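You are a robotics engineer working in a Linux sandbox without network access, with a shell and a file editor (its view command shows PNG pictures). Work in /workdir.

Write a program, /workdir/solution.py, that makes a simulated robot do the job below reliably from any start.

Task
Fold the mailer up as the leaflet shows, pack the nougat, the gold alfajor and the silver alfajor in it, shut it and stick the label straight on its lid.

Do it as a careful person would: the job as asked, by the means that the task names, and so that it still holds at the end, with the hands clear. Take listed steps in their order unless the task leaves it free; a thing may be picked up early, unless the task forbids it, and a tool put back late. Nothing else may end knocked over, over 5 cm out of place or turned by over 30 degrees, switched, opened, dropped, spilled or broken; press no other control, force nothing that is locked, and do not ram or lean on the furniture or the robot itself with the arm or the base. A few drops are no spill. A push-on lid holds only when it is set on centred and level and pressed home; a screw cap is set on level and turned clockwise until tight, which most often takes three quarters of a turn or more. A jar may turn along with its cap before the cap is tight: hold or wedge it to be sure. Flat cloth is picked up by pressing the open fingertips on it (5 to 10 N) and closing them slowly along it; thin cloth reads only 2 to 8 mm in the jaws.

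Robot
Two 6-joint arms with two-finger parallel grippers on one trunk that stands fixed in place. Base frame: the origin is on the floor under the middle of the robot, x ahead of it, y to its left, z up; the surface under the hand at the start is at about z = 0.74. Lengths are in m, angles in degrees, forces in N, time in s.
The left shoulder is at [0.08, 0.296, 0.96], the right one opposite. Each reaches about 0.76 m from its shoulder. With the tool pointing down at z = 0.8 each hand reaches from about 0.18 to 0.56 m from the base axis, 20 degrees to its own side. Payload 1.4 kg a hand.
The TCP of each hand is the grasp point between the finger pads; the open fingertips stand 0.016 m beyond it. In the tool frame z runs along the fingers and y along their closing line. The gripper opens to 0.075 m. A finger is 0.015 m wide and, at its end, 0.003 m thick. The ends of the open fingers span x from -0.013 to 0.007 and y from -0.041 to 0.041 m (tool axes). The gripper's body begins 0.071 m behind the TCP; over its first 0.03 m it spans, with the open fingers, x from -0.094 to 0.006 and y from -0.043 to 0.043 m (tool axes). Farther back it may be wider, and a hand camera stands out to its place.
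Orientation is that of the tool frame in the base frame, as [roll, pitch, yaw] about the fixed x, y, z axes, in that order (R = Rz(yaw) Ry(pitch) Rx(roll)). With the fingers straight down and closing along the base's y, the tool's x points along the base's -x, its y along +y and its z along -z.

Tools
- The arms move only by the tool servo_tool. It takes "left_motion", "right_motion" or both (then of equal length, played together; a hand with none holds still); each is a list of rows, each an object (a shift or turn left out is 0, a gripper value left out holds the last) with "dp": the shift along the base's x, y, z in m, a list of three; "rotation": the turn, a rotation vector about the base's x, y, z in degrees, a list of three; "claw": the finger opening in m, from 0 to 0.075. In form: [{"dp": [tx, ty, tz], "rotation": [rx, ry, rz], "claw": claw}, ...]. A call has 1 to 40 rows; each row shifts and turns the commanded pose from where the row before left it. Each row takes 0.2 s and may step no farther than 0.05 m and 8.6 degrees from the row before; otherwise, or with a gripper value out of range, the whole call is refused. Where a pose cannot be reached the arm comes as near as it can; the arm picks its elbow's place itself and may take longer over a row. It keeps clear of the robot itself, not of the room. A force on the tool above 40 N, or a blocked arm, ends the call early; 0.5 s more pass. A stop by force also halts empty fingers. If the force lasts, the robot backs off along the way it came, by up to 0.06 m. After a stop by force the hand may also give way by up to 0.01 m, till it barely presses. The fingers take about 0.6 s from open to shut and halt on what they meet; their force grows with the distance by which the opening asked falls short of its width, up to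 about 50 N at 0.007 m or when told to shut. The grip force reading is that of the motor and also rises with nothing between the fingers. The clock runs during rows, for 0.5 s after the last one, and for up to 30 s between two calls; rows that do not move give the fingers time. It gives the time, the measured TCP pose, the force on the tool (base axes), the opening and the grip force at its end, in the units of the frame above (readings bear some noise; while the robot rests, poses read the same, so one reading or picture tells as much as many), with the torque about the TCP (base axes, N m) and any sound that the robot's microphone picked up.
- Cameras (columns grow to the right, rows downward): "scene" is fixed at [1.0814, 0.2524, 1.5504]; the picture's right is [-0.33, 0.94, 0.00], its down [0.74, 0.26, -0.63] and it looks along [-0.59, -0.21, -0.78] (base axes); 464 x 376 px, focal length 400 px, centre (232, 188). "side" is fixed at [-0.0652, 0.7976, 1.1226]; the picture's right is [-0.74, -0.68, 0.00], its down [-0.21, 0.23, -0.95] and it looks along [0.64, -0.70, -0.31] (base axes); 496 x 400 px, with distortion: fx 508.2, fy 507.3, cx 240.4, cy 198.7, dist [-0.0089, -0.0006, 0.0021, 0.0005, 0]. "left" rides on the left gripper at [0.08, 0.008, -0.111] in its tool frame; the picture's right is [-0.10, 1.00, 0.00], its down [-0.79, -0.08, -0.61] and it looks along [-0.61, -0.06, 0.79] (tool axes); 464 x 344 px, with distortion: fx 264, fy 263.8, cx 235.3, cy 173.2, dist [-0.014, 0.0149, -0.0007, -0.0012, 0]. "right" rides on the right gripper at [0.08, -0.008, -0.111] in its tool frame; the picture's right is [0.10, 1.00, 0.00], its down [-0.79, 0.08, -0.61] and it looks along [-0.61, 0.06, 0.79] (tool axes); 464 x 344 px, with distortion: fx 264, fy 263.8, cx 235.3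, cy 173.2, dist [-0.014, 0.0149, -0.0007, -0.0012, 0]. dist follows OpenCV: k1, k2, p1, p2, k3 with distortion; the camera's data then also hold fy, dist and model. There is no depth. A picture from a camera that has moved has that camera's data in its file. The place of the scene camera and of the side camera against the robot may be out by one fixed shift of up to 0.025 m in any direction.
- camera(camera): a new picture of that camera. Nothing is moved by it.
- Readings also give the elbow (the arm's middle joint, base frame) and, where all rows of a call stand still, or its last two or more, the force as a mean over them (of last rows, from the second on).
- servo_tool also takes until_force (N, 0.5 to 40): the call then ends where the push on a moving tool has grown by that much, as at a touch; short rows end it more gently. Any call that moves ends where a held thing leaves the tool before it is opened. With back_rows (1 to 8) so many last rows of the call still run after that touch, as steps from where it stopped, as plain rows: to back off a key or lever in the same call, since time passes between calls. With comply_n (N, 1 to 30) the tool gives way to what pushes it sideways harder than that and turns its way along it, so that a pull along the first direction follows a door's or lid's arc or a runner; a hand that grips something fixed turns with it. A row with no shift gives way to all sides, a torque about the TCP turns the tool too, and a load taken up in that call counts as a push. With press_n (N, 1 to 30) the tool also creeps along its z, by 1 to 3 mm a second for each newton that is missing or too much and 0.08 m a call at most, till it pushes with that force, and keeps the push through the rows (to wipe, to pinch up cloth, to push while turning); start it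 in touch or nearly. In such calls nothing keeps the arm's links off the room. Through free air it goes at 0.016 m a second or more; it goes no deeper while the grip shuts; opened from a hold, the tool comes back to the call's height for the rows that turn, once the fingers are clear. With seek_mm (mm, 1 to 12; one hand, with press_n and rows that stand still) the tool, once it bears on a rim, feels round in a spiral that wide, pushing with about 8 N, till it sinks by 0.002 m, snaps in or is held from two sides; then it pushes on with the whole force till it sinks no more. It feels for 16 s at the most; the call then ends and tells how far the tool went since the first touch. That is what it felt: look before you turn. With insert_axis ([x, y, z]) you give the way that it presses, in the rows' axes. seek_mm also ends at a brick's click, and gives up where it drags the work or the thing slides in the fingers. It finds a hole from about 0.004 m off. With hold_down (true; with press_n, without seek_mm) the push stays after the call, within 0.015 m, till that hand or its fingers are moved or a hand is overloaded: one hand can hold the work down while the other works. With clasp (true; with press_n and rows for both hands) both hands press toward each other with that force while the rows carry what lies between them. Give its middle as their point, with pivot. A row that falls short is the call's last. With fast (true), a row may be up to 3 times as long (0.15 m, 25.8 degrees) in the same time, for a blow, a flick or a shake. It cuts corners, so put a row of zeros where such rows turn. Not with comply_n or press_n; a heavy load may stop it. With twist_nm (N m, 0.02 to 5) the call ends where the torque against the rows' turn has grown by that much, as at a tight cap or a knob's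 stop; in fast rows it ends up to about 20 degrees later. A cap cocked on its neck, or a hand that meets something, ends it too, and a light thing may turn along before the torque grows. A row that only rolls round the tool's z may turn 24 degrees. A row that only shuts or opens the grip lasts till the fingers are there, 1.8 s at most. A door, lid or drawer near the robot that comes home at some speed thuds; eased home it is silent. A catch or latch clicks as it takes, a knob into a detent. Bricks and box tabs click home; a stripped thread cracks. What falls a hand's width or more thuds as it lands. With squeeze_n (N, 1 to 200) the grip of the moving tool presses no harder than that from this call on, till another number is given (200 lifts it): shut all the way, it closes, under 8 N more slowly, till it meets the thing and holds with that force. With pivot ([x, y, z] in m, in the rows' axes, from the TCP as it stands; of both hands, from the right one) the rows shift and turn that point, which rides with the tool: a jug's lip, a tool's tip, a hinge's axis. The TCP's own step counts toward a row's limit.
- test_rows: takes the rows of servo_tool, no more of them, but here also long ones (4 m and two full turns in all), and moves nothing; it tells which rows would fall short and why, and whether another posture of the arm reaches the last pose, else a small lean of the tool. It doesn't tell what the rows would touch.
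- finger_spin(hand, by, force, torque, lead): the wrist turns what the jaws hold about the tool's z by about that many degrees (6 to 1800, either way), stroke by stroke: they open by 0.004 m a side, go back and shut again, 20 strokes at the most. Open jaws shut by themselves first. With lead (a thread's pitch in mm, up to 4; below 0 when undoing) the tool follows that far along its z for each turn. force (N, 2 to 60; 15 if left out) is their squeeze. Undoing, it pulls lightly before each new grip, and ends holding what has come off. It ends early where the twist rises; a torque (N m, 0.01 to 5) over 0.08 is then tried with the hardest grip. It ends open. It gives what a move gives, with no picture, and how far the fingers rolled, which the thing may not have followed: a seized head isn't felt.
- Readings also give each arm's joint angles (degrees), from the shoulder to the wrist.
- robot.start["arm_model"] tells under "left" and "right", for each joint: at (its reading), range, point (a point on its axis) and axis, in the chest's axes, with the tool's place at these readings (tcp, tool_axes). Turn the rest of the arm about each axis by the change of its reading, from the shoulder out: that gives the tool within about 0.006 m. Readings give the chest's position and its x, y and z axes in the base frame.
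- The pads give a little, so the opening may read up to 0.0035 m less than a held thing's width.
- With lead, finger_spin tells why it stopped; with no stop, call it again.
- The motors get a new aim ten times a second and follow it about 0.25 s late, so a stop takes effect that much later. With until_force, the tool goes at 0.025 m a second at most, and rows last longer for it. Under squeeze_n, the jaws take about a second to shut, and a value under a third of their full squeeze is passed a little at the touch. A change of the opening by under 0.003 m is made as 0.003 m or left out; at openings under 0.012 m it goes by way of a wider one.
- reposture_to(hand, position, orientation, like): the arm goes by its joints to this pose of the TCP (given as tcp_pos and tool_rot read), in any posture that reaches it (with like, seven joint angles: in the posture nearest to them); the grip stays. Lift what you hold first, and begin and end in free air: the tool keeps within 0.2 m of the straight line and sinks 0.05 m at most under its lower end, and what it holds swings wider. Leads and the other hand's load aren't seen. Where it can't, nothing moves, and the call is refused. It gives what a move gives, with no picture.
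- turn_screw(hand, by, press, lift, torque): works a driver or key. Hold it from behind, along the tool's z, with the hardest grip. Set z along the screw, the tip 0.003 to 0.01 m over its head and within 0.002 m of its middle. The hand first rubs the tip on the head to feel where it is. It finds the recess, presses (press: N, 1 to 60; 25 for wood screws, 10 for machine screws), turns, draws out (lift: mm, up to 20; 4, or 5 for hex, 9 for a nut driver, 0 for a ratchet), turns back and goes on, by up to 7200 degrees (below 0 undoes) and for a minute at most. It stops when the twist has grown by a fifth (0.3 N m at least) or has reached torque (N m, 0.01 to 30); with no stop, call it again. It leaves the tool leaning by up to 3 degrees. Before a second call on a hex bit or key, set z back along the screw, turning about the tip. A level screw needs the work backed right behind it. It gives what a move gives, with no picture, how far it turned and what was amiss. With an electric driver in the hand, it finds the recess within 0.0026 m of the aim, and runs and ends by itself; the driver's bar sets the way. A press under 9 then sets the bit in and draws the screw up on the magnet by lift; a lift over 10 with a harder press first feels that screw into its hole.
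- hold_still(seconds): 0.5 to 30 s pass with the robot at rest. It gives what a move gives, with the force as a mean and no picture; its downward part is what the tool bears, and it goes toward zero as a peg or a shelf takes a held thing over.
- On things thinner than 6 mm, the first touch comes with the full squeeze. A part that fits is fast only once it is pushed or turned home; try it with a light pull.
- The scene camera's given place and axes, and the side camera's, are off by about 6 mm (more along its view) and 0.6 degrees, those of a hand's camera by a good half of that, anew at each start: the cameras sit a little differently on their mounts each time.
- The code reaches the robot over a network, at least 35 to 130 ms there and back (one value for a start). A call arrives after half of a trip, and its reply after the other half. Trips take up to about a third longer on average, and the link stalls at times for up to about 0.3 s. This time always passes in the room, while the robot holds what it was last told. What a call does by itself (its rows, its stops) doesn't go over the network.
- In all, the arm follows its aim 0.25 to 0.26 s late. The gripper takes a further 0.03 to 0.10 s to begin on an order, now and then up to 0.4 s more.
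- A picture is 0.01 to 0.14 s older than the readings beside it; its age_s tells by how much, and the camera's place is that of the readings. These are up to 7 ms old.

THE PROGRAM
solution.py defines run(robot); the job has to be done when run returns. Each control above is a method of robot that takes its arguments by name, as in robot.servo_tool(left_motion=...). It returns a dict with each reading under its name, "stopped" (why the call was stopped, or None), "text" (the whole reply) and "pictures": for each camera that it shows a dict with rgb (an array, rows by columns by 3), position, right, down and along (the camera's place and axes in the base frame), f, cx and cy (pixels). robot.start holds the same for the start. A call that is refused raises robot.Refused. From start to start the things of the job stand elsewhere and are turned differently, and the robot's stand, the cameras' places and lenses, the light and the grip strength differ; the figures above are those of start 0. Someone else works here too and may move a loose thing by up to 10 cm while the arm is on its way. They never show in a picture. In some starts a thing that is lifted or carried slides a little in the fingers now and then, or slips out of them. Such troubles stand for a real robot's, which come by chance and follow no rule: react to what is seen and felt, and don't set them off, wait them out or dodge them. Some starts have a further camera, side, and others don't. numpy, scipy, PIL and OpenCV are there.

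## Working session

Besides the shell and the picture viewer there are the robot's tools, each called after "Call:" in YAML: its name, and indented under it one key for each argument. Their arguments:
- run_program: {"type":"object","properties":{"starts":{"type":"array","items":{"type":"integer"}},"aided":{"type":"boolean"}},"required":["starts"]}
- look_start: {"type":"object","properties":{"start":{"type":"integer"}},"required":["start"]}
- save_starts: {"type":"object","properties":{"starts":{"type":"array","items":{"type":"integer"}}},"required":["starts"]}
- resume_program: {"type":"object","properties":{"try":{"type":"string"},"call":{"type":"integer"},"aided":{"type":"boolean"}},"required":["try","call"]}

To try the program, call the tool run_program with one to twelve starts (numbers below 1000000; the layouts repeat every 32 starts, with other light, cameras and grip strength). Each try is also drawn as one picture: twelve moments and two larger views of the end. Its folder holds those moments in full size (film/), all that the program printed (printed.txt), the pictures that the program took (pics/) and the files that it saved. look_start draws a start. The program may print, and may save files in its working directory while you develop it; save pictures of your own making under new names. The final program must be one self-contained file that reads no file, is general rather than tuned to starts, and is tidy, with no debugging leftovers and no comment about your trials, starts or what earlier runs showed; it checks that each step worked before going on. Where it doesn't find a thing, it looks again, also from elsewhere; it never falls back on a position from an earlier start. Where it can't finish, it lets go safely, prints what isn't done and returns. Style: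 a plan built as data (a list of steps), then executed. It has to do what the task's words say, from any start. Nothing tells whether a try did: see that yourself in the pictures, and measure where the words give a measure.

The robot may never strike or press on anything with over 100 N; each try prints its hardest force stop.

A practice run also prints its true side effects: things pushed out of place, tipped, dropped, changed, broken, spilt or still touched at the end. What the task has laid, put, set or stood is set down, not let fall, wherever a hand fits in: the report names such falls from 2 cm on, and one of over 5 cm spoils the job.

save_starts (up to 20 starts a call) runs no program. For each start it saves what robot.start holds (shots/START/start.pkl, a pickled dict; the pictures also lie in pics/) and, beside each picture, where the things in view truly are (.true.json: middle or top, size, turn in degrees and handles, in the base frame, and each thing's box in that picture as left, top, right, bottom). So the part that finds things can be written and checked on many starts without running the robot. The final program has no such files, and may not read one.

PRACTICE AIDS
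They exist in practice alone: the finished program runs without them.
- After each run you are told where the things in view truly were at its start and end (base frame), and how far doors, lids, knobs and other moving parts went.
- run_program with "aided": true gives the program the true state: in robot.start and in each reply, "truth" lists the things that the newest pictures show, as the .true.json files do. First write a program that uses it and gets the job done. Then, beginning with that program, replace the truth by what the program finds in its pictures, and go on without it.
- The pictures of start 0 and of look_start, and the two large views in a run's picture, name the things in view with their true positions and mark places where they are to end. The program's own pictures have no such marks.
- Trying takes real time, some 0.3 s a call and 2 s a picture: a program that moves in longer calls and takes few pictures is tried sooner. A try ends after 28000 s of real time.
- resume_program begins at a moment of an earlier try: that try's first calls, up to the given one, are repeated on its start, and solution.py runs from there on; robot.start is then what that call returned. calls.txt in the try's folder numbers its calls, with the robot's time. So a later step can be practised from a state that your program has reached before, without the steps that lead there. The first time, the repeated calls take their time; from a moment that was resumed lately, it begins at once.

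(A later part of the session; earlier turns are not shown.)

```bash
cd /workdir; cat src/i_pack.py src/j_shut.py
```

```text
# ---------------------------------------------------------------- packing

GENTLE = 3.5


class Drag(Action):
    """Draws a thing that lies too far off nearer, under a fingertip."""

    tries, PRESS = 6, 3.5
    WAYS = np.array([rot(EZ, turn) @ EX * length for turn in range(0, 360, 20) for length in (0.04, 0.08, 0.12)])

    def __init__(self, name, side):
        self.name, self.side, self.ignores = name, side, (name,)

    def done(self, job):
        return self.name not in job.things or job.plan(Pick(self.name, self.side))[0] < 0.7

    def ways(self, job):
        return [(job.rig.hands[self.side],)]

    def ranges(self, job, hand):
        return {"turn": (-100, 100), "lean": (10, 35, 64)}

    def look(self, job):
        job.find(self.name)

    def way(self, job, hand):
        """The shift that leaves the thing best within reach and clear of all else."""
        thing = job.things[self.name]
        path = thing.frame[:3, 3] + np.multiply.outer((0, 0.33, 0.67, 1), self.WAYS)
        clear = distances(path, {**job.solids(self.ignores), **solids_of(job.mailer)}).min(-1) - thing.halves[0]
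        reach = np.linalg.norm((path[-1] - hand.chain.points[0])[:, :2], axis=1)
        cost = ((reach - 0.43) / 0.1) ** 2 + (np.maximum(0.09 - clear[-1], 0) / 0.04) ** 2 + (np.maximum(0.06 - job.inside(path[-1]), 0) / 0.01) ** 2
        return self.WAYS[np.argmin(cost + 100 * (clear < np.minimum(clear[0], 0.015) - 0.001).any(0))]

    def script(self, job, p, hand):
        thing = job.things[self.name]
        top = apply(thing.frame, EZ * thing.halves[2])
        way = self.way(job, hand)
        axes = rot(rot(EZ, bearing(hand, top)) @ EY, -p["lean"]) @ facing(bearing(hand, top) + p["turn"])
        down = Stop(tool_at(top, axes, foremost(axes, -EZ)), 0.0, -self.PRESS * EZ)
        pulling = down.but(force=self.PRESS * (0.5 * unit(way) - EZ))
        there = pulling.but(way)
        stops = [("start", down.but(EZ * 0.05, force=NO_FORCE)), ("near", down.but(EZ * 0.008, force=NO_FORCE)), ("press", down.but(force=NO_FORCE)),
                 ("press", down), ("drag", pulling), ("drag", there), ("leave", there.but(force=NO_FORCE)), ("leave", there.but(EZ * 0.06, force=NO_FORCE))]
        return [Moment(phase, job.mailer, {hand: stop}) for phase, stop in stops]

    def run(self, job, script, hand):
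        job.play(script, "near", 0.08)
        job.rig.settle([hand], 0.0015, 2)
        job.play(script, "press", 0.02)
        job.play(script, "drag", 0.04)
        job.play(script, "leave", 0.08)
        job.find(self.name)


class Pick(Action):
    """Takes a thing off the table with a gentle grip."""

    tries = 3

    def __init__(self, name, side):
        self.name, self.side, self.ignores = name, side, (name,)

    def done(self, job):
        return self.name not in job.things

    def ways(self, job):
        return [(job.rig.hands[self.side],)]

    def ranges(self, job, hand):
        return {"turn": (-110, 110), "pitch": (24, 34, 38)}

    def look(self, job):
        job.find(self.name)

    def script(self, job, p, hand):
        thing = job.things[self.name]
        centre = thing.frame[:3, 3]
        heading = bearing(hand, centre) + p["turn"]
        axes = facing(heading if thing.round else heading + wrap(yaw_of(thing.frame) - heading, 180), p["pitch"])
        tool = tool_at(centre, axes, vec(-0.002, 0, TIP - 0.004))
        tool[..., 2, 3] = tool_at(EZ * (centre[2] - thing.halves[2] + 0.003), axes, vec(0.007, 0, TIP))[..., 2, 3]
        around = Stop(tool, min(0.075, 2 * thing.halves[1] + 0.024), touch=("table",))
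        held = around.but(claw=2 * thing.halves[1])
        stops = [("start", around.but(EZ * 0.06)), ("near", around.but(EZ * 0.022)), ("around", around), ("lift", held.but(EZ * 0.01)), ("lift", held.but(EZ * 0.1))]
        return [Moment(phase, job.mailer, {hand: stop}) for phase, stop in stops]

    def run(self, job, script, hand):
        thing, rig = job.things[self.name], job.rig
        job.play(script, "near", 0.08)
        rig.settle([hand], 0.0015, 2)
        job.play(script, "around", 0.04)
        rig.grip(hand, 0.0, squeeze_n=GENTLE)
        grip = inv(hand.tool()) @ thing.frame
        grip[1, 3] = 0
        trace("  opening", hand.opening, hand.squeeze)  #dev
        if thing.fits(hand.opening) and not job.play(script, "lift", 0.08, jaws=False):
            rig.wait(2.0)
        if thing.fits(hand.opening):
            hand.carries, hand.grip = job.things.pop(self.name), grip
        else:
            rig.grip(hand, 0.075, squeeze_n=200)
            rig.move({hand: script[0].stops[hand]}, 0.08)


class Put(Action):
    """Sets the thing that a hand carries down in the box."""

    def __init__(self, name, side, place):
        self.name, self.side, self.place = name, side, pose((*place, 0))

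    def done(self, job):
        return self.name in job.packed

    def ways(self, job):
        return [(job.rig.hands[self.side],)]

    def ranges(self, job, hand):
        taken = math.degrees(math.acos(-hand.grip[2, 2]))
        return {"heading": (-20, 0, 20) if hand.carries.round else (-4, 0, 4), "pitch": (taken - 8, taken, taken + 8), "roll": (-10, 0, 10)}

    def script(self, job, p, hand):
        thing, frame = hand.carries, job.mailer.frame
        axes, place = facing(yaw_of(frame) + p["heading"], p["pitch"], p["roll"]), job.rest(thing, self.place)[:3, 3]
        slanted = np.abs((axes @ hand.grip[:3, :3])[..., 2, :]) @ thing.halves - thing.halves[2]
        tool = tool_at(apply(frame, place) + scaled(slanted + 0.002, EZ), axes, hand.grip[:3, 3])
        down = Stop(tool, 2 * thing.halves[1], touch=("base", *job.packed))
        loose, out = down.but(claw=down.claw + 0.008), apply(frame, (-0.01, 0.5 * place[1], 0.115)) - apply(frame, place)
        stops = [("start", down.but(out)), ("down", down.but(EZ * 0.05)), ("down", down.but(EZ * 0.012)), ("set", down), ("open", loose),
                 ("leave", loose.but(EZ * 0.025)), ("leave", loose.but(out))]
        return [Moment(phase, job.mailer, {hand: stop}) for phase, stop in stops]

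    def run(self, job, script, hand):
        done = job.play(script, "down", 0.06, jaws=False)
        job.check_grip(hand, done)
        job.rig.settle([hand], 0.0015, 2)
        job.play(script, "set", 0.03, jaws=False)
        job.packed[self.name], hand.carries = Thing(self.name, job.rest(hand.carries, inv(job.mailer.frame) @ hand.tool() @ hand.grip)), None
        job.rig.grip(hand, stop_of(script, "open", hand).claw, squeeze_n=200)
        job.play(script, "leave", 0.06)


# ---------------------------------------------------------------- shutting the lid

LONG_DWELL = 14.0


class Shift(Action):
    """The hand that keeps hold of the finished box takes it to where both hands can work on it."""

    tries = 2
    PLACES = np.array(list(itertools.product(np.arange(0.39, 0.455, 0.01), np.arange(-0.02, 0.125, 0.01), range(-10, 5, 3))))
    OUTLINE = EDGE_POINT[EDGE_OWNER == 0][::4]

    def __init__(self, side):
        self.side = side

    def costs(self, job, places):
        x, y, yaw = places.T
        corners = np.stack([apply(lying(*place), OUTLINES[0]) for place in places])
        handy = ((x - 0.425) / 0.02) ** 2 + (y / 0.025) ** 2 + ((yaw + 4) / 5) ** 2
        return handy + (np.maximum(0.02 - job.inside(corners).min(1), 0) / 0.006) ** 2 + bumping(job, self.OUTLINE, places, 0.035)

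    def done(self, job):
        costs = self.costs(job, np.vstack([(*job.mailer.frame[:2, 3], yaw_of(job.mailer.frame)), self.PLACES]))
        self.goal = lying(*self.PLACES[costs[1:].argmin()])
        trace("shift", costs[0].round(1), costs[1:].min().round(1), self.PLACES[costs[1:].argmin()])  #dev
        return costs[0] < costs.min() + 1

    def perform(self, job):
        hand, motion = job.rig.hands[self.side], self.goal @ inv(job.mailer.frame)
        held, before = hand.held(), hand.tool()
        light = held.but(force=NO_FORCE)
        job.rig.move({hand: [light, light.but(EZ * 0.003), light.carried(motion).but(EZ * 0.003), light.carried(motion), held.carried(motion)]}, 0.08, jaws=False)
        job.follow(hand.tool() @ inv(before))
        job.look(shift=0.015, turn=4, reach=32)


class Flap(Action):
    """Creases the tuck flap in a pinch from the side. The lid leans back meanwhile, which leaves the wrist more of a turn."""

    tries, PEAK, OPENING = 3, {"lid": -11.0, "flap": 98.0}, 0.026

    def done(self, job):
        return job.mailer["flap"] > 45

    def ways(self, job):
        return [(job.other(job.kept[0]), flip) for flip in (1, -1)]

    def ranges(self, job, hand, flip):
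        return {"u": (0.272, 0.28, 0.284), "v": (-0.045, 0.045), "aim": (110, 250)}

    def script(self, job, p, hand, flip):
        mailer = job.mailer
        peak, rest = mailer.folded(self.PEAK), mailer.folded({"lid": 0, "flap": set_after(self.PEAK["flap"])})

        def grip(shape, claw=0.0):
            return Stop(pinching(shape, "flap", p["u"], p["v"], p["aim"], flip), claw, touch=("flap",))

        around, loose = grip(mailer, self.OPENING), grip(rest, self.OPENING)
        return [Moment("start", mailer, {hand: around.back(0.04)}), Moment("around", mailer, {hand: around}), Moment("shut", mailer, {hand: grip(mailer)}),
                *(Moment("fold", shape, {hand: grip(shape)}) for shape in shapes_between(mailer, peak, 28)),
                *(Moment("ease", shape, {hand: grip(shape)}) for shape in shapes_between(peak, rest, 28)),
                Moment("leave", rest, {hand: loose}), Moment("leave", rest, {hand: loose.back(0.04)})]

    def run(self, job, script, hand, flip):
        rig = job.rig
        job.play(script, "around", 0.06)
        job.play(script, "shut", 0.02)
        rig.grip(hand, 0.0)
        trace("  opening", hand.opening)  #dev
        if 0.001 < hand.opening < 0.005:
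            job.play(script, "fold", 0.08)
            rig.wait(LONG_DWELL)
            show_move(job, "dwell", [hand])  #dev
            job.play(script, "ease", 0.1)
            rig.grip(hand, self.OPENING)
            job.play(script, "leave", 0.08)
            job.mailer = script[-1].mailer
        else:
            rig.move({hand: [stop_of(script, "around", hand), script[0].stops[hand]]}, 0.08)
        job.look({"flap": range(0, 90, 10), "lid": range(-10, 40, 8)}, shift=0.01, turn=3, reach=24)


WINGS = tuple(side + " wing" for side in SIDES)


class Wings(Action):
    """Each hand pinches a wing. Together they break the lid's crease, and then each in turn creases its wing while the other gives it room."""

    tries, OPENING = 3, 0.024
    # Phase, lid, left wing, right wing.
    COURSE = [("lid", 25, 0, 0), ("left", 6, 40, 25), ("left", 6, 80, 40), ("left", 6, 110, 40), ("right", 6, 78, 70), ("right", 6, 50, 108), ("ease", 6, 58, 60)]

    def done(self, job):
        return min(job.mailer[wing] for wing in WINGS) > 35

    def ranges(self, job):
        return {side + " " + name: span for side in SIDES for name, span in {"u": (0.185, 0.19, 0.196), "aim": (100, 150)}.items()}

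    def script(self, job, p):
        mailer = job.mailer

        def moment(phase, shape, claw=0.0, back=0.0, force=NO_FORCE):
            return Moment(phase, shape, {job.rig.hands[side]: Stop(pinching(shape, side + " wing", p[side + " u"], s * 0.115, -s * p[side + " aim"], -s), claw,
                                                                   touch=(side + " wing", side + " wing root")).back(back).but(force=force) for side, s in SIDES.items()})

        course = [moment(phase, mailer.folded({"lid": lid, **dict(zip(WINGS, wings))}), force=-EZ * (phase != "ease")) for phase, lid, *wings in self.COURSE]
        return [moment("start", mailer, self.OPENING, 0.04), moment("around", mailer, self.OPENING), moment("shut", mailer), *course,
                moment("leave", course[-1].mailer, self.OPENING), moment("leave", course[-1].mailer, self.OPENING, 0.04)]

    def run(self, job, script):
        rig, hands = job.rig, list(job.rig.hands.values())
        job.play(script, "around", 0.06)
        job.play(script, "shut", 0.02)
        rig.wait(0.6)
        trace("  opening", [hand.opening for hand in hands])  #dev
        if all(0.001 < hand.opening < 0.005 for hand in hands):
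            for phase, dwell in (("lid", 1.0), ("left", LONG_DWELL), ("right", LONG_DWELL)):
                job.play(script, phase, 0.08)
                rig.wait(dwell)
            job.play(script, "ease", 0.1)
            job.play(script, "leave", 0.05)
            job.mailer = script[-1].mailer
        else:
            rig.move({hand: [stop_of(script, "around", hand), script[0].stops[hand]] for hand in hands}, 0.08)
        job.look({"lid": range(0, 16, 5), **dict.fromkeys(WINGS, range(0, 75, 8))}, shift=0.01, turn=3, reach=24)


class Enter(Action):
    """From either side, a fingertip presses the wing in while the other finger gets behind the lid.
    If the box has stayed in its place, the hands then lower the lid till the wings are well inside the walls."""

    tries, PEAK, LID = 1, 106.0, 54.0

    def done(self, job):
        return job.mailer["lid"] > 22

    def ranges(self, job):
        return {"aim": (95, 115, 135)}

    def script(self, job, p):
        mailer = job.mailer

        def moment(phase, lid, wing, force, off=0.0, behind=0.008):
            shape, stops = mailer.folded({"lid": lid, **{name: max(wing, mailer[name]) for name in WINGS}}), {}
            for side, s in SIDES.items():
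                angle, reach = math.radians(shape[side + " wing"]), np.interp(lid, (30, self.LID), (0.04, 0.032)) + 0.007 * (wing < 88)
                v = 0.0723 + reach * math.cos(angle) + CARD / 2 * math.sin(angle) + off
                fore, rear = reach * math.sin(angle), -CARD / 2 - behind
                tool = pinching(shape, "lid", 0.196, s * v, -s * p["aim"], -s) @ pose((-0.007, -s * (fore + rear) / 2, 0))
                push = force * (-s * mailer.frame[:3, 1] + lid / 90 * shape.poses()[INDEX["lid"], :3, 2])
                stops[job.rig.hands[side]] = Stop(tool, fore - rear, push, ("lid", side + " wing", side + " wing root"))
            return Moment(phase, shape, stops)

        lid = mailer["lid"]
        return [moment("start", lid, 0, 0, 0.04), moment("near", lid, 0, 0, 0.01), moment("fold", lid, 0, 0),
                moment("fold", lid, 85, 1.0), moment("fold", lid, self.PEAK, 1.6),
                *(moment("lower", angle, self.PEAK, 1.6, 0, 0) for angle in np.linspace(lid, self.LID, 5)),
                moment("leave", self.LID, 90, 0, 0.012, 0.004), moment("leave", self.LID, 90, 0, 0.04, 0.004)]

    def run(self, job, script):
        hands, before = list(job.rig.hands.values()), job.mailer
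        job.play(script, "near", 0.06)
        job.play(script, "fold", 0.04)
        job.mailer = before.folded(dict.fromkeys(WINGS, self.PEAK))
        job.look(shift=0.015, turn=4, reach=32)
        if np.linalg.norm(gap(before.frame, job.mailer.frame)[:3]) > 0.018:
            job.rig.move(script[0].stops, 0.06)
            job.mailer = Mailer(job.mailer.frame, before.angles)
        else:
            job.play(script, "lower", 0.06)
            job.rig.wait(LONG_DWELL)
            show_move(job, "dwell", hands)  #dev
            job.play(script, "leave", 0.06)
            job.mailer = job.mailer.folded({"lid": set_after(self.LID), **dict.fromkeys(WINGS, 88)})
        job.look({"lid": range(0, 50, 6)}, shift=0.01, turn=3, reach=24)
        if not self.done(job):
            job.mailer = job.mailer.folded({name: before[name] for name in WINGS})
            job.look(dict.fromkeys(WINGS, range(40, 90, 8)))


class Tuck(Action):
    """One hand bears down on a side wall with one finger and rolls over it, so that its other finger sets the lid's angle.
    A finger of the other hand sweeps the flap's edge inward and dips in behind the front wall as a shoehorn."""

    tries, OPENING, SPAN, PRESS = 3, 0.04, 0.072, 12.0
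    # Phase, lid, flap and the push on the lid; the shoehorn's place before and above the front wall's top, its tilt and its push.
    COURSE = [("hold", 51, 45, 1.2, 0.062, 0.030, -3, 0.0), ("sweep", 51, 45, 1.2, 0.045, 0.030, -3, 0.0), ("sweep", 49, 66, 1.8, 0.035, 0.020, 0, 2.4),
              ("sweep", 45, 85, 2.0, 0.020, 0.012, 2, 3.4), ("sweep", 42, 100, 2.0, 0.005, 0.008, 4, 3.7), ("sweep", 42, 117, 2.0, -0.015, 0.008, 8, 3.9),
              ("dip", 46, 114, 2.5, -0.015, -0.014, 14, 2.6), ("enter", 58, 112, 4.5, -0.014, -0.013, 24, 2.4), ("enter", 68, 112, 4.5, -0.014, -0.011, 28, 2.2),
              ("out", 68, 104, 4.5, -0.006, 0.004, 28, 0.0), ("out", 68, 100, 4.5, 0.025, 0.035, 28, 0.0)]

    def done(self, job):
        return job.mailer["lid"] > 85

    def ways(self, job):
        return [(hand, job.other(hand)) for hand in job.rig.hands.values()]

    def ranges(self, job, guide, holder):
        return {"v": sorted(holder.side * v for v in (0.0, 0.03, 0.032)), "lean": (0, 10, 35), "pitch": (2, 5, 25), "heading": (0, 28)}

    def script(self, job, p, guide, holder):
        mailer, side = job.mailer, holder.side
        frame = mailer.frame[:3, :3]
        foot, slant = vec(0.007, side * (self.SPAN / 2 + 0.0015), TIP), np.sin(np.radians(p["heading"]))
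        ahead = 0.036 - 0.05 * slant
        horn = np.stack(np.broadcast_arrays(np.clip(p["lean"] * 0.002, -0.007, 0.007), guide.side * (self.OPENING / 2 + 0.003), TIP), -1)

        def hold(lid, push=0.0, press=self.PRESS):
            slope = 1 / math.tan(math.radians(lid))
            rise = (ahead * slope + CARD / 2 * (math.hypot(1, slope) - 1)) / (self.SPAN + 0.003)
            roll = np.minimum(np.degrees(np.arctan(slant * slope) + np.arcsin(np.minimum(rise / np.hypot(1, slant * slope), 1))), 53)
            point = apply(mailer.frame, vec(HALF_DEPTH, side * 0.078, HEIGHT + CARD / 2) - scaled(ahead, EX))
            tool = tool_at(point, frame @ rot(EZ, -side * p["heading"]) @ rot(EX, -side * roll) @ facing(0, p["pitch"]), foot)
            force = push * frame @ rot(EY, -lid) @ -EX - press * EZ
            return Stop(tool, self.SPAN, force, ("all",), foot * (1, 1 - 2 * push / (push + press + 1e-9), 1))

        def lead(out, up, tilt, push):
            point = apply(mailer.frame, np.stack(np.broadcast_arrays(-HALF_DEPTH - out, p["v"], HEIGHT + up), -1))
            tool = tool_at(point, frame @ rot(EY, -tilt) @ facing(-90 * guide.side, p["lean"]), horn)
            return Stop(tool, self.OPENING, push * frame @ rot(EY, 9 - tilt) @ EX, ("lid", "flap", "front"))

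        course = [Moment(phase, mailer.folded({"lid": lid, "flap": flap}), {guide: lead(*rest), holder: hold(lid, push)}) for phase, lid, flap, push, *rest in self.COURSE]
        light, shut = hold(mailer["lid"] - 3, 0, 0), mailer.folded({"lid": 90, "flap": 90})
        return [Moment("start", mailer, {guide: course[0].stops[guide].but(-frame[:, 0] * 0.01), holder: light.but(EZ * 0.035)}),
                Moment("near", mailer, {holder: light.but(EZ * 0.006)}), Moment("hold", mailer, {holder: light}), Moment("hold", mailer, {holder: hold(mailer["lid"] - 3)}),
                *course, Moment("shut", shut.folded({"lid": 80}), {holder: hold(80, 5, 8)}), Moment("shut", shut, {holder: hold(90, 9, 5)}),
                Moment("leave", shut, {holder: hold(90, 0, 0)}), Moment("leave", shut, {holder: hold(90, 0, 0).but(EZ * 0.06)})]

    def run(self, job, script, guide, holder):
        rig = job.rig
        job.play(script, "near", 0.06)
        rig.settle([holder], 0.001, 3)
        job.play(script, "hold", 0.04)
        job.play(script, "sweep", 0.03)
        for further in (0, 0.006, 0.012):
            inward = job.mailer.frame[:3, 0] * further
            rig.move({guide: stop_of(script, "sweep", guide).but(inward)}, 0.03)
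            rig.settle([guide], 0.002, 2)
            show_move(job, "settled", [guide, holder])  #dev
            rig.move({guide: stop_of(script, "dip", guide).but(inward)}, 0.02)
            show_move(job, "dipped", [guide, holder])  #dev
            if guide.tool()[2, 3] < guide.goal[2, 3] + 0.011:
                break
        job.play(script, "enter", 0.04)
        job.play(script, "out", 0.05)
        job.mailer = job.mailer.folded({"lid": 68, "flap": 100})
        job.look({"lid": range(40, 80, 8), "flap": range(40, 110, 10)}, shift=0.01, turn=3)
        if job.mailer["flap"] > 85 and job.mailer["lid"] > 58:
            job.play(script, "shut", 0.04)
            rig.wait(LONG_DWELL)
            show_move(job, "dwell", [holder])  #dev
            job.play(script, "leave", 0.06)
            job.mailer = job.mailer.folded({"lid": 90, "flap": 90})
        else:
            rig.move({holder: [holder.held().but(force=NO_FORCE), script[0].stops[holder]]}, 0.08)
        job.look({"lid": range(30, 90, 8), "flap": range(40, 100, 10)}, shift=0.01, turn=3, reach=24)
```

```bash
cd /workdir; cat src/f_plan.py src/d_robot.py
```

```text
# ---------------------------------------------------------------- keeping clear

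def gripper_balls():
    """Balls that fill the shut gripper: centres in the tool frame, radii, and the side of the finger (or 0)."""
    balls = []
    heights, backs, fronts, thicknesses = np.array(FINGER_SECTIONS)[::-1].T
    for z in (0.0145, 0.009, 0.002, -0.007, -0.018, -0.031, -0.046, -0.066):
        back, front, radius = (np.interp(z, heights, part) for part in (backs, fronts, thicknesses / 2))
        for x in np.linspace(back + radius, front - radius, 2 if z > -0.01 else 3 if z > -0.05 else 4):
            balls += [(x, s * radius, z, radius, s) for s in (1, -1)]
    balls += [(x, y, -0.085, 0.016, 0) for x in (-0.083, -0.045, -0.007) for y in (-0.029, 0, 0.029)]
    balls += [(-0.044, 0, -0.12, 0.035, 0), (-0.044, 0, -0.166, 0.04, 0), (0.015, 0, -0.128, 0.016, 0), (0.055, 0, -0.128, 0.016, 0)]
    balls += [(0.095, y, -0.119, 0.022, 0) for y in (-0.008, 0.008)]
    balls = np.array(balls)
    return balls[:, :3], balls[:, 3], balls[:, 4]


BALL_CENTRE, BALL_RADIUS, BALL_SIDE = gripper_balls()
ARM_BALLS = np.array([(0, 0, 0, 1), (0, 0, 1, 0), (0, 0.25, 0.75, 0), (0, 0.5, 0.5, 0), (0, 0.75, 0.25, 0), (0, 1, 0, 0)])
RADII = np.r_[BALL_RADIUS, 0.04, 0.045, 0.04, 0.04, 0.045, 0.055]
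ON_FINGER = np.r_[BALL_SIDE != 0, np.zeros(len(ARM_BALLS), bool)]
ON_TIP = ON_FINGER & (np.resize(BALL_CENTRE[:, 2], len(RADII)) > -0.035)
ROOM = np.r_[np.clip(0.2 * (np.linalg.norm(BALL_CENTRE - EZ * TIP, axis=1) - 0.007), 0, 0.016), [0.02] * len(ARM_BALLS)]
COARSE = (RADII > 0.009) | (np.arange(len(RADII)) % 6 < 2)
TRUNK = (pose((0, 0, 0.9)), vec(0.06, 0.06, 0.5))
PEDESTAL = (pose((0, 0, 0.5)), vec(0.146, 0.45, 0.35))


def panel_boxes():
    """Boxes that fill the panels of the flat blank: name, panel number, pose and half sizes."""
    boxes = []
    for i, name in enumerate(NAMES):
        low, high = OUTLINES[i].min(0), OUTLINES[i].max(0)
        if name.endswith("wing"):
            side = np.sign(low[1])
            low[0], high[0] = 0.168, 0.218
            boxes.append((name + " root", i, pose((0.1645, side * 0.1, 0), rot(EZ, side * 50)), vec(0.03, 0.02, CARD / 2)))
        boxes.append((name, i, pose((low + high) / 2), (high - low + EZ * CARD) / 2))
    return boxes


PANEL_BOXES = panel_boxes()


def solids_of(mailer):
    """The panels that stand off the table, as boxes by name: pose and half sizes."""
    poses = mailer.poses()
    return {name: (poses[i] @ place, halves) for name, i, place, halves in PANEL_BOXES
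            if poses[i, 2, 2] < 0.999 or poses[i, 2, 3] > TABLE + 0.01}


def posed_balls(hand, tools, claw):
    """Centres of an arm's balls for an array of poses, and how far its joints go into their last degrees."""
    q, bones = hand.chain.postures(tools)
    centres = (BALL_CENTRE + np.outer(BALL_SIDE, EY) * np.asarray(claw)[..., None, None] / 2) @ np.swapaxes(tools[..., :3, :3], -1, -2) + tools[..., None, :3, 3]
    low, high = hand.limits(0.15)
    return np.concatenate([centres, ARM_BALLS @ bones], -2), np.maximum(np.maximum(low - q, q - high), 0) / 0.13


def distances(points, solids):
    """How far each point is outside each of these boxes."""
    frames, halves = (np.array(part) for part in zip(*solids.values()))
    axes = frames[:, :3, :3].transpose(1, 2, 0).reshape(3, -1).astype(np.float32)
    origins = np.einsum("bji,bj->ib", frames[:, :3, :3], frames[:, :3, 3]).astype(np.float32)
    beyond = np.abs((points.astype(np.float32) @ axes).reshape(*points.shape[:-1], 3, -1) - origins) - halves.T.astype(np.float32)
    return np.sqrt((np.maximum(beyond, 0) ** 2).sum(-2)) + np.minimum(beyond.max(-2), 0)


def crowding(centres, solids, touch, extra=0.0, radii=RADII):
    """For each ball, how much of the room it should have is taken: 0 for none, 1 where it runs into something."""
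    room = ROOM + extra
    taken = (room - (centres[..., 2] - radii - TABLE)) / (room + 0.008) * ~(ON_FINGER & ("table" in touch))
    allowed = ON_FINGER[:, None] & np.array([name in touch for name in solids])
    wanted = np.where(allowed, 0, np.asarray(room)[..., None] + 0.004)
    share = (wanted - distances(centres, solids) + radii[:, None]) / (wanted + np.where(allowed, 0.006, 0.001))
    return np.maximum(np.maximum(taken, (share * ~(ON_TIP[:, None] & ("all" in touch))).max(-1)), 0)


def widened(centres, tools, claw):
    """The balls with the jaws wide open, as the robot takes them when it keeps clear of itself."""
    sides = np.r_[BALL_SIDE, np.zeros(len(ARM_BALLS))][:, None]
    return centres + sides * (tools[..., :3, 1] * (0.0375 - np.asarray(claw)[..., None] / 2))[..., None, :]


def cramping(wide):
    """The same against the robot's pedestal."""
    beyond = np.abs(wide[..., :len(BALL_SIDE), :] - PEDESTAL[0][:3, 3]) - PEDESTAL[1]
    distance = np.linalg.norm(np.maximum(beyond, 0), axis=-1) + np.minimum(beyond.max(-1), 0) - BALL_RADIUS
    return np.maximum((0.04 - distance + np.where(BALL_SIDE == 0, 0.008, 0.02)) / 0.025, 0).max(-1, keepdims=True)


def jostling(one, other, extra=0.0):
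    """The same between the two arms."""
    one, other = one[..., COARSE, :], other[..., COARSE, :]
    squared = (one ** 2).sum(-1)[..., None] + (other ** 2).sum(-1)[..., None, :] - 2 * one @ np.swapaxes(other, -1, -2)
    distance = np.sqrt(np.maximum(squared, 0)) - RADII[COARSE] - RADII[COARSE, None]
    return np.maximum((0.03 + extra - distance.min(-1)) / (0.03 + extra), 0)


class Moment:
    """A moment of a planned action: its phase, the mailer's shape, and the stops of the hands that move."""

    def __init__(self, phase, mailer, stops):
        self.phase, self.mailer, self.stops = phase, mailer, stops


def judge(script, solids, still):
    """The cost of a list of moments, and its worst tightness: beyond 1 it cannot be run. Still are hands that stay put."""
    cost, worst, placed = 0, 0, {}
    wide = {hand: posed_balls(hand, hand.tool(), 0.075)[0] for hand in still}
    for moment in script:
        around, parts = {**solids, **solids_of(moment.mailer)}, []
        for hand, stop in moment.stops.items():
            centres, strain = posed_balls(hand, stop.tool, stop.claw)
            placed[hand] = (centres, stop.touch)
            wide[hand] = widened(centres, stop.tool, stop.claw)
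            parts += [np.minimum(strain, 0.6 + 0.4 * strain), cramping(wide[hand])]
        parts += [crowding(centres, around, touch) for centres, touch in placed.values()]
        if len(wide) == 2:
            parts.append(jostling(*wide.values()))
        for part in parts:
            cost = cost + part.max(-1) ** 2 + 0.1 * (part ** 2).sum(-1)
            worst = np.maximum(worst, part.max(-1))
        if judge.verbose and max(p.max() for p in parts) > judge.verbose:  #dev
            trace("  key", moment.phase, [h.name for h in moment.stops], [(round(float(p.max()), 2), int(p.argmax())) for p in parts], culprits(placed, around))  #dev
    return cost, worst


judge.verbose = False  #dev
RANDOM = np.random.default_rng(1)


def choose(rate, ranges, rounds=6, count=160):
    """The parameters within their ranges that rate best. A range is (low, high) or (low, liked, high)."""
    low, high = (np.array([r[k] for r in ranges.values()], float) for k in (0, -1))
    liked = np.array([r[1] if len(r) == 3 else np.nan for r in ranges.values()])
    trial = RANDOM.uniform(low, high, (2 * count, len(low)))
    for _ in range(rounds):
        cost, worst = rate(dict(zip(ranges, trial.T)))
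        cost = cost + np.nansum(((trial - liked) / (high - low + 1e-9)) ** 2, 1)
        order = np.argsort(cost)[:count // 8]
        elite, best = trial[order], (float(cost[order[0]]), float(worst[order[0]]), dict(zip(ranges, trial[order[0]])))
        parents = elite[RANDOM.integers(len(elite), size=(3, count))]
        fresh = (parents[0] + elite[0]) / 2 + 0.6 * (parents[1] - parents[2]) + RANDOM.normal(0, 0.025, parents[0].shape) * (high - low)
        trial = np.vstack([elite[:4], np.clip(fresh, low, high)])
    return best


def route(hand, stop, other, solids, caution=0):
    """Stops that take a hand to this one by its joints, round everything; None if there is no such way.
    Caution widens the berth that it gives the other arm."""
    begin, end = hand.joints(), hand.solve(stop.tool)[0]
    claw = max(hand.opening, stop.claw or 0)
    still = posed_balls(other, other.tool(), 0.075)[0]
    radii = RADII + (hand.carries.halves[0] if hand.carries else 0) * (np.arange(len(RADII)) < 4)
    shares = np.linspace(0, 1, 25)
    blend = np.array([np.interp(shares, (0, 0.33, 0.67, 1), row) for row in np.eye(4)]).T
    extra = 0.015 * np.minimum(np.minimum(shares, 1 - shares) * 5, 1)[:, None]

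    def corners(p):
        bulge = np.stack(list(p.values()), -1).reshape(-1, 2, 6)
        return np.linspace(begin, end, 4) + np.pad(bulge, ((0, 0), (1, 1), (0, 0)))

    def tightness(q):
        tools = hand.chain.tools(q)
        centres, strain = posed_balls(hand, tools, claw)
        wide = widened(centres, tools, claw)
        taken = np.maximum(crowding(centres, solids, (), extra, radii).max(-1), jostling(wide, still, (2.5 + 2 * caution) * extra).max(-1))
        return np.maximum(taken, np.maximum(strain.max(-1), cramping(wide)[..., 0]) * 0.8)

    def rate(p):
        q = corners(p)
        taken = tightness(blend @ q)
        taken = taken - np.maximum(np.maximum(direct[0] * (1 - shares * 8), direct[-1] * (shares * 8 - 7)) - 0.3, 0)
        return (np.maximum(taken, 0) ** 3).sum(1) + 0.15 * np.linalg.norm(np.diff(q, axis=1), axis=2).sum(1), taken[:, 1:-1].max(1)

    direct = tightness(begin + (end - begin) * shares[:, None])
    if direct.max() < 0.25:
        return [stop]
    for span in (0.3, 0.7):
        cost, worst, p = choose(rate, {k: (-span, 0, span) for k in range(12)}, 6, 48)
        if worst < 0.8:
            first, second = hand.chain.tools(corners(p)[0, 1:3])
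            return [Stop(first), stop.but(tool=second), stop]
    trace("no route", hand.name, worst, direct.round(1))  #dev
    return None


# ---------------------------------------------------------------- the robot

TIP = 0.016
FRICTION = np.radians([0.41, 0.32, 0.48, 1.0, 0.92, 0.93])
FRICTION_PER_LOAD = np.radians([0, 0.14, 0.13, 0.14, 0, 0])
SCATTER = np.radians([0.12, 0.2, 0.3, 0.3, 0.15, 0.15])
BACKLASH = np.radians([0.13, 0.10, 0.06, 0.17, 0.12, 0.14])
STIFFNESS = vec(80, 80, 80, 10, 10, 10)
ROW_TIME = 0.2


class Unfinished(Exception):
    """A step could not be done."""


class Stop:
    """A point of a hand's path: its pose, its jaw opening, the force that it exerts at a spot of the tool,
    and what its fingers may touch. The pose may be an array of candidates."""

    def __init__(self, tool, claw=None, force=(0, 0, 0), touch=(), spot=(0, 0, TIP)):
        self.tool, self.claw, self.force, self.touch, self.spot = tool, claw, np.asarray(force, float), touch, spot

    def load(self):
        return np.r_[self.force, self.spot]

    def but(self, shift=(0, 0, 0), **changes):
        other = copy.copy(self)
        other.__dict__.update(changes)
        other.tool = pose(other.tool[..., :3, 3] + shift, other.tool[..., :3, :3])
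        return other

    def carried(self, motion):
        return self.but(tool=motion @ self.tool)

    def back(self, distance):
        """Drawn back along the fingers, without force."""
        return self.but(self.tool[..., :3, 2] * -np.asarray(distance)[..., None], force=np.zeros(3))


class Hand:
    """One arm: what its motors read, where it was told to be, and where its tool truly is."""

    def __init__(self, name, start):
        self.name, self.side = name, SIDES[name]
        self.chain = Chain(start["arm_model"][name], np.array(start["chest position"]))
        self.offset = np.zeros(6)
        self.lean = np.zeros(6)
        self.habit = np.tile([1.0, 0.0], (6, 1))
        self.habit_doubt = np.tile(np.diag([0.15, math.radians(0.25)]) ** 2, (6, 1, 1))
        self.calibrated, self.adrift, self.carries, self.grip = False, False, None, None
        self.read(start)
        self.aim = self.reading.copy()
        self.goal = self.tool()
        self.claw, self.load, self.touch = self.opening, np.zeros(6), ()
        self.mount = self.nominal_mount = inv(self.reading) @ View(start["pictures"][name]).given

    def read(self, reply):
        name = self.name
        turn = Rotation.from_euler("xyz", reply[name + "_tool_rot"], degrees=True).as_matrix()
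        self.reading = pose(reply[name + "_tcp_pos"], turn)
        self.motor = self.chain.inverse(self.reading, np.radians(reply[name + "_joint angles"])[Chain.JOINTS], rounds=3)[0]
        self.opening, self.squeeze = float(reply[name + "_grip_width"]), float(reply[name + "_grip_force"])
        self.wrench = np.r_[reply[name + "_contact_force"], reply[name + "_torque"]]

    def joints(self):
        return self.motor + self.offset - BACKLASH * self.lean

    def tool(self):
        return self.chain.forward(self.joints())

    def limits(self, spare=0.0):
        low = self.chain.low + self.offset + 0.035
        low[2] = max(low[2], math.radians(21))
        return low + spare, self.chain.high + self.offset - 0.035 - spare

    def solve(self, target, seed=None, spare=0.0):
        """True joint angles for a pose, and by how much it is missed; spare keeps them off their limits."""
        limits = self.limits(spare)
        return self.chain.inverse(target, np.clip(self.chain.postures(target)[0], *limits) if seed is None else seed, limits)

    def band(self, q):
        return FRICTION + FRICTION_PER_LOAD * np.abs(self.chain.load(q))

    def lead(self, q, lean):
        """How far a command has to be ahead of the motors to keep them going that way."""
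        return self.habit[:, 0] * self.band(q) * lean + self.habit[:, 1]

    def asked(self):
        return self.chain.inverse(self.aim, self.motor)[0]

    def learn(self, moved):
        """Adapts the friction's size and bias to how far the joints trail after a move through free air."""
        miss = self.asked() - self.motor - self.lead(self.motor, self.lean)
        for j, band in enumerate(self.band(self.motor)):
            if moved[j] and abs(miss[j]) < 0.02:
                slope = vec(band * self.lean[j], 1)
                spread = self.habit_doubt[j] @ slope
                gain = spread / (slope @ spread + SCATTER[j] ** 2)
                self.habit[j] += gain * miss[j]
                self.habit_doubt[j] -= 0.9 * np.outer(gain, spread)

    def held(self):
        """The stop at which the hand was last told to stay."""
        return Stop(self.goal, self.claw, self.load[:3], self.touch, self.load[3:])

    def command(self, q, lean, load):
        """The pose to ask for, so that the joints rest at q when they come from the side of lean and exert the load."""
        jac, tool = self.chain.jacobian(q)
        torques = jac.T @ np.r_[load[:3], np.cross(tool[:3, :3] @ load[3:], load[:3])]
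        wanted = q - self.offset + BACKLASH * lean + self.lead(q, lean) + torques / STIFFNESS
        return self.chain.forward(np.clip(wanted, self.chain.low + 0.006, self.chain.high - 0.006))

    def push(self):
        """The force that the tool exerts, as far as the joints' lag shows it while they move."""
        torque = STIFFNESS * (self.asked() - self.motor - self.lead(self.motor, self.lean))
        weight = 1 / (STIFFNESS * SCATTER)
        return np.linalg.lstsq(self.chain.jacobian(self.motor)[0][:3].T * weight[:, None], torque * weight, rcond=None)[0]


def between(a, b, share):
    return nudge(a, gap(a, b) * share)


def row_of(step):
    return {"dp": step[:3].tolist(), "rotation": np.degrees(step[3:]).tolist()}


class Rig:
    """Moves the hands along paths of true tool poses and takes pictures whose poses are corrected."""

    def __init__(self, robot):
        self.robot = robot
        self.hands = {name: Hand(name, robot.start) for name in SIDES}
        self.left, self.right = self.hands["left"], self.hands["right"]
        self.fixed = [name for name in ("scene", "side") if name in robot.start["pictures"]]
        self.fixed_pose = {}
        self.card_green = {}
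        self.reply, self.clicks = robot.start, 0

    def take(self, reply):
        self.reply = reply
        self.clicks += sum(line.count("click") for line in reply["text"].split("\n") if line.startswith("heard"))
        for hand in self.hands.values():
            hand.read(reply)
        return reply

    def play(self, commands, claws=None, **options):
        """Sends commanded poses, one a row, as many for each hand. Tells whether all rows ran."""
        rows = {hand: [] for hand in commands}
        last = {hand: hand.aim for hand in commands}
        for k in range(len(next(iter(commands.values())))):
            steps = {hand: gap(last[hand], poses[k]) for hand, poses in commands.items()}
            parts = int(max(max(np.linalg.norm(d[:3]) / 0.048, np.linalg.norm(d[3:]) / 0.145) for d in steps.values())) + 1
            for hand, d in steps.items():
                for _ in range(parts):
                    row = row_of(d / parts)
                    if claws and hand in claws:
                        hand.claw = row["claw"] = float(np.clip(claws[hand][k], 0, 0.075))
                    rows[hand].append(row)
                last[hand] = commands[hand][k]
        count = len(next(iter(rows.values())))
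        for first in range(0, count, 40):
            motions = {hand.name + "_motion": part[first:first + 40] for hand, part in rows.items()}
            reply = self.take(self.robot.servo_tool(**motions, **options))
            if reply["stopped"] or "out of reach" in reply["text"]:
                trace("cut short", reply["stopped"], [line for line in reply["text"].split("\n") if "reach" in line])  #dev
                self.recover(commands)
                return False
        for hand in commands:
            hand.aim = last[hand]
        return True

    def allows(self, hand, commands):
        """Whether the robot finds that these commanded poses keep clear of itself."""
        poses = [hand.aim] + commands[::-(len(commands) // 40 + 1)][::-1]
        reply = self.robot.test_rows(**{hand.name + "_motion": [row_of(gap(*pair)) for pair in zip(poses, poses[1:])]})
        return "would meet" not in reply["text"]

    def anchor(self, hand):
        """Commands the pose where the hand is, so that its aim is known again."""
        hand.aim, hand.goal, hand.load = hand.reading.copy(), hand.tool(), np.zeros(6)
        turn = Rotation.from_matrix(hand.aim[:3, :3]).as_euler("xyz", degrees=True)
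        try:
            self.take(self.robot.reposture_to(hand=hand.name, position=hand.aim[:3, 3].tolist(), orientation=turn.tolist()))
            hand.adrift = False
        except self.robot.Refused:
            trace("anchor refused")  #dev
            hand.adrift = True

    def recover(self, moved):
        """A call that ends early resets the aims of both hands. A hand that was only bearing down takes up its load again."""
        for hand in self.hands.values():
            held = hand.held()
            self.anchor(hand)
            if hand not in moved and held.force.any():
                self.move({hand: held}, 0.05, jaws=False)

    def follow(self, tracks, rest=1, jaws=True, probe=False, **options):
        """Runs tracks of rows (true joint angles, opening, load), leading each joint by its friction; with probe, only if the robot allows."""
        commands, claws = {}, {}
        for hand, track in tracks.items():
            track = track + track[-1:] * rest
            lean, before, commands[hand] = hand.lean.copy(), hand.joints(), []
            for q, _, load in track:
                moving = np.abs(q - before) > 0.002
                lean = np.where(moving, np.sign(q - before), lean)
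                before = np.where(moving, q, before)
                commands[hand].append(hand.command(q, lean, load))
            if probe and not self.allows(hand, commands[hand]):
                return False
            claws[hand] = [claw for _, claw, _ in track]
            hand.lean, hand.goal, hand.load = lean, hand.chain.forward(track[-1][0]), track[-1][2]
        return self.play(commands, claws if jaws else None, **options)

    def move(self, paths, speed=0.12, free=False, **options):
        """Takes each hand through its stops: on straight lines, or by its joints where free."""
        paths = {hand: path if isinstance(path, list) else [path] for hand, path in paths.items()}
        legs = max(len(path) for path in paths.values())
        tracks = {hand: [] for hand in paths}
        at = {}
        for hand in paths:
            begin = hand.held() if hand.load[:3].any() else Stop(hand.tool(), hand.claw)
            at[hand] = (begin, hand.solve(begin.tool, hand.joints())[0])
        for leg in range(legs):
            ends, count = {}, 1
            for hand, path in paths.items():
                (begin, q), end = at[hand], path[min(leg, len(path) - 1)]
                q_end, miss = hand.solve(end.tool, None if free else q)
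                if miss > 0.002:  #dev
                    trace("miss", hand.name, round(miss, 4), np.degrees(q_end).round())  #dev
                ends[hand] = (end.but(claw=begin.claw if end.claw is None else end.claw), q_end)
                way = gap(begin.tool, end.tool)
                way = max(np.linalg.norm(way[:3]), 0.2 * np.linalg.norm(way[3:]), 0.2 * np.abs(q_end - q).max())
                count = max(count, math.ceil(way / (speed * ROW_TIME)), math.ceil(np.linalg.norm(end.force - begin.force) / 4))
            shares = np.arange(1, count + 1) / count
            if leg == legs - 1 and speed > 0.05:
                shares = np.r_[shares[:-1], 1 - 0.45 / count, 1 - 0.12 / count, 1]
            for hand in paths:
                (begin, q), (end, q_end) = at[hand], ends[hand]
                for share in shares:
                    q = at[hand][1] + (q_end - at[hand][1]) * share if free else hand.solve(between(begin.tool, end.tool, share), q)[0]
                    claw = begin.claw + (end.claw - begin.claw) * (np.clip(2.5 * share - 1, 0, 1) if free else share)
                    tracks[hand].append((q, claw, begin.load() + (end.load() - begin.load()) * share))
                at[hand] = (end, q)
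        for hand, path in paths.items():
            hand.touch = path[-1].touch
        done = self.follow(tracks, **options)
        if done and free:
            for hand, track in tracks.items():
                hand.learn(np.abs(track[-1][0] - track[-6:][0][0]) > 0.03)
        return done

    def insist(self, paths, speed, **options):
        """A move that is taken up again if it was cut short."""
        return self.move(paths, speed, **options) or self.move(paths, speed, **options)

    def grip(self, hand, opening, **options):
        """Moves the jaws alone."""
        self.play({hand: [hand.aim] * 3}, {hand: [opening] * 3}, **options)

    def wait(self, seconds):
        self.take(self.robot.hold_still(seconds=seconds))

    def settle(self, hands, within=0.001, tries=3):
        """Corrects what friction has left between the hands and their goals."""
        for _ in range(tries):
            off = [h for h in hands if np.linalg.norm(gap(h.tool(), h.goal)[:3]) > within]
            if not off:
                return
            commands = {}
            for hand in off:
                error = hand.solve(hand.goal, hand.joints())[0] - hand.joints()
                wrong = np.abs(error) > 0.0015
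                turning = wrong & (error * hand.lean <= 0)
                hand.lean = np.where(turning, np.sign(error), hand.lean)
                lead, needed = hand.asked() - hand.motor, hand.lead(hand.motor, hand.lean)
                lead = np.where(turning, needed + 2 * BACKLASH * hand.lean, np.where(wrong, (lead + needed) / 2, lead))
                wanted = np.clip(hand.motor + lead + error * wrong, hand.chain.low + 0.006, hand.chain.high - 0.006)
                commands[hand] = [hand.chain.forward(wanted)] * 2
            self.play(commands)

    def view(self, name, picture=None):
        """A picture from a camera, with its best known pose and the robot marked as hiding what it covers."""
        view = View(picture or self.robot.camera(camera=name)["pictures"][name])
        own = self.hands.get(name)
        if own:
            view.motor, view.lean = own.motor.copy(), own.lean.copy()
            points, axes, tool = own.chain.frames(own.joints())
            camera = tool @ own.mount
            jac = np.vstack([np.cross(axes, camera[:3, 3] - points).T, axes.T])
            doubt = np.radians([0.12, 0.12, 0.15, 0.2, 0.2, 0.25] if own.calibrated else [1.5, 1.5, 1.5, 2, 2, 4])
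            floor = [0.0005] * 3 + [0.001] * 3 if own.calibrated else [0.004] * 3 + [0.005] * 3
            view.expect(camera, jac @ np.diag(doubt ** 2) @ jac.T + np.diag(floor) ** 2)
        elif name in self.fixed_pose:
            view.expect(*self.fixed_pose[name])
        for hand in self.hands.values():
            points, _, tool = hand.chain.frames(hand.joints())
            exact = hand.calibrated and (own or name in self.fixed_pose)
            margin = 0.003 if exact and hand is own else 0.006 if exact or hand is own else 0.015
            for piece in gripper_pieces(hand.opening)[:-3 if hand is own else None]:
                view.hide(apply(tool, piece), margin)
            if hand is not own:
                for a, b in ((1, 2), (2, 3), (3, 5), (4, 5)):
                    view.hide(np.array([points[a], points[b], points[b] + 1e-3]), 0.045)
        if name not in self.card_green and card_colour(view) is not None:
            self.card_green[name] = card_colour(view)
        view.judge_by(self.card_green.get(name, CARD_GREEN))
        view.name = name
        return view
```

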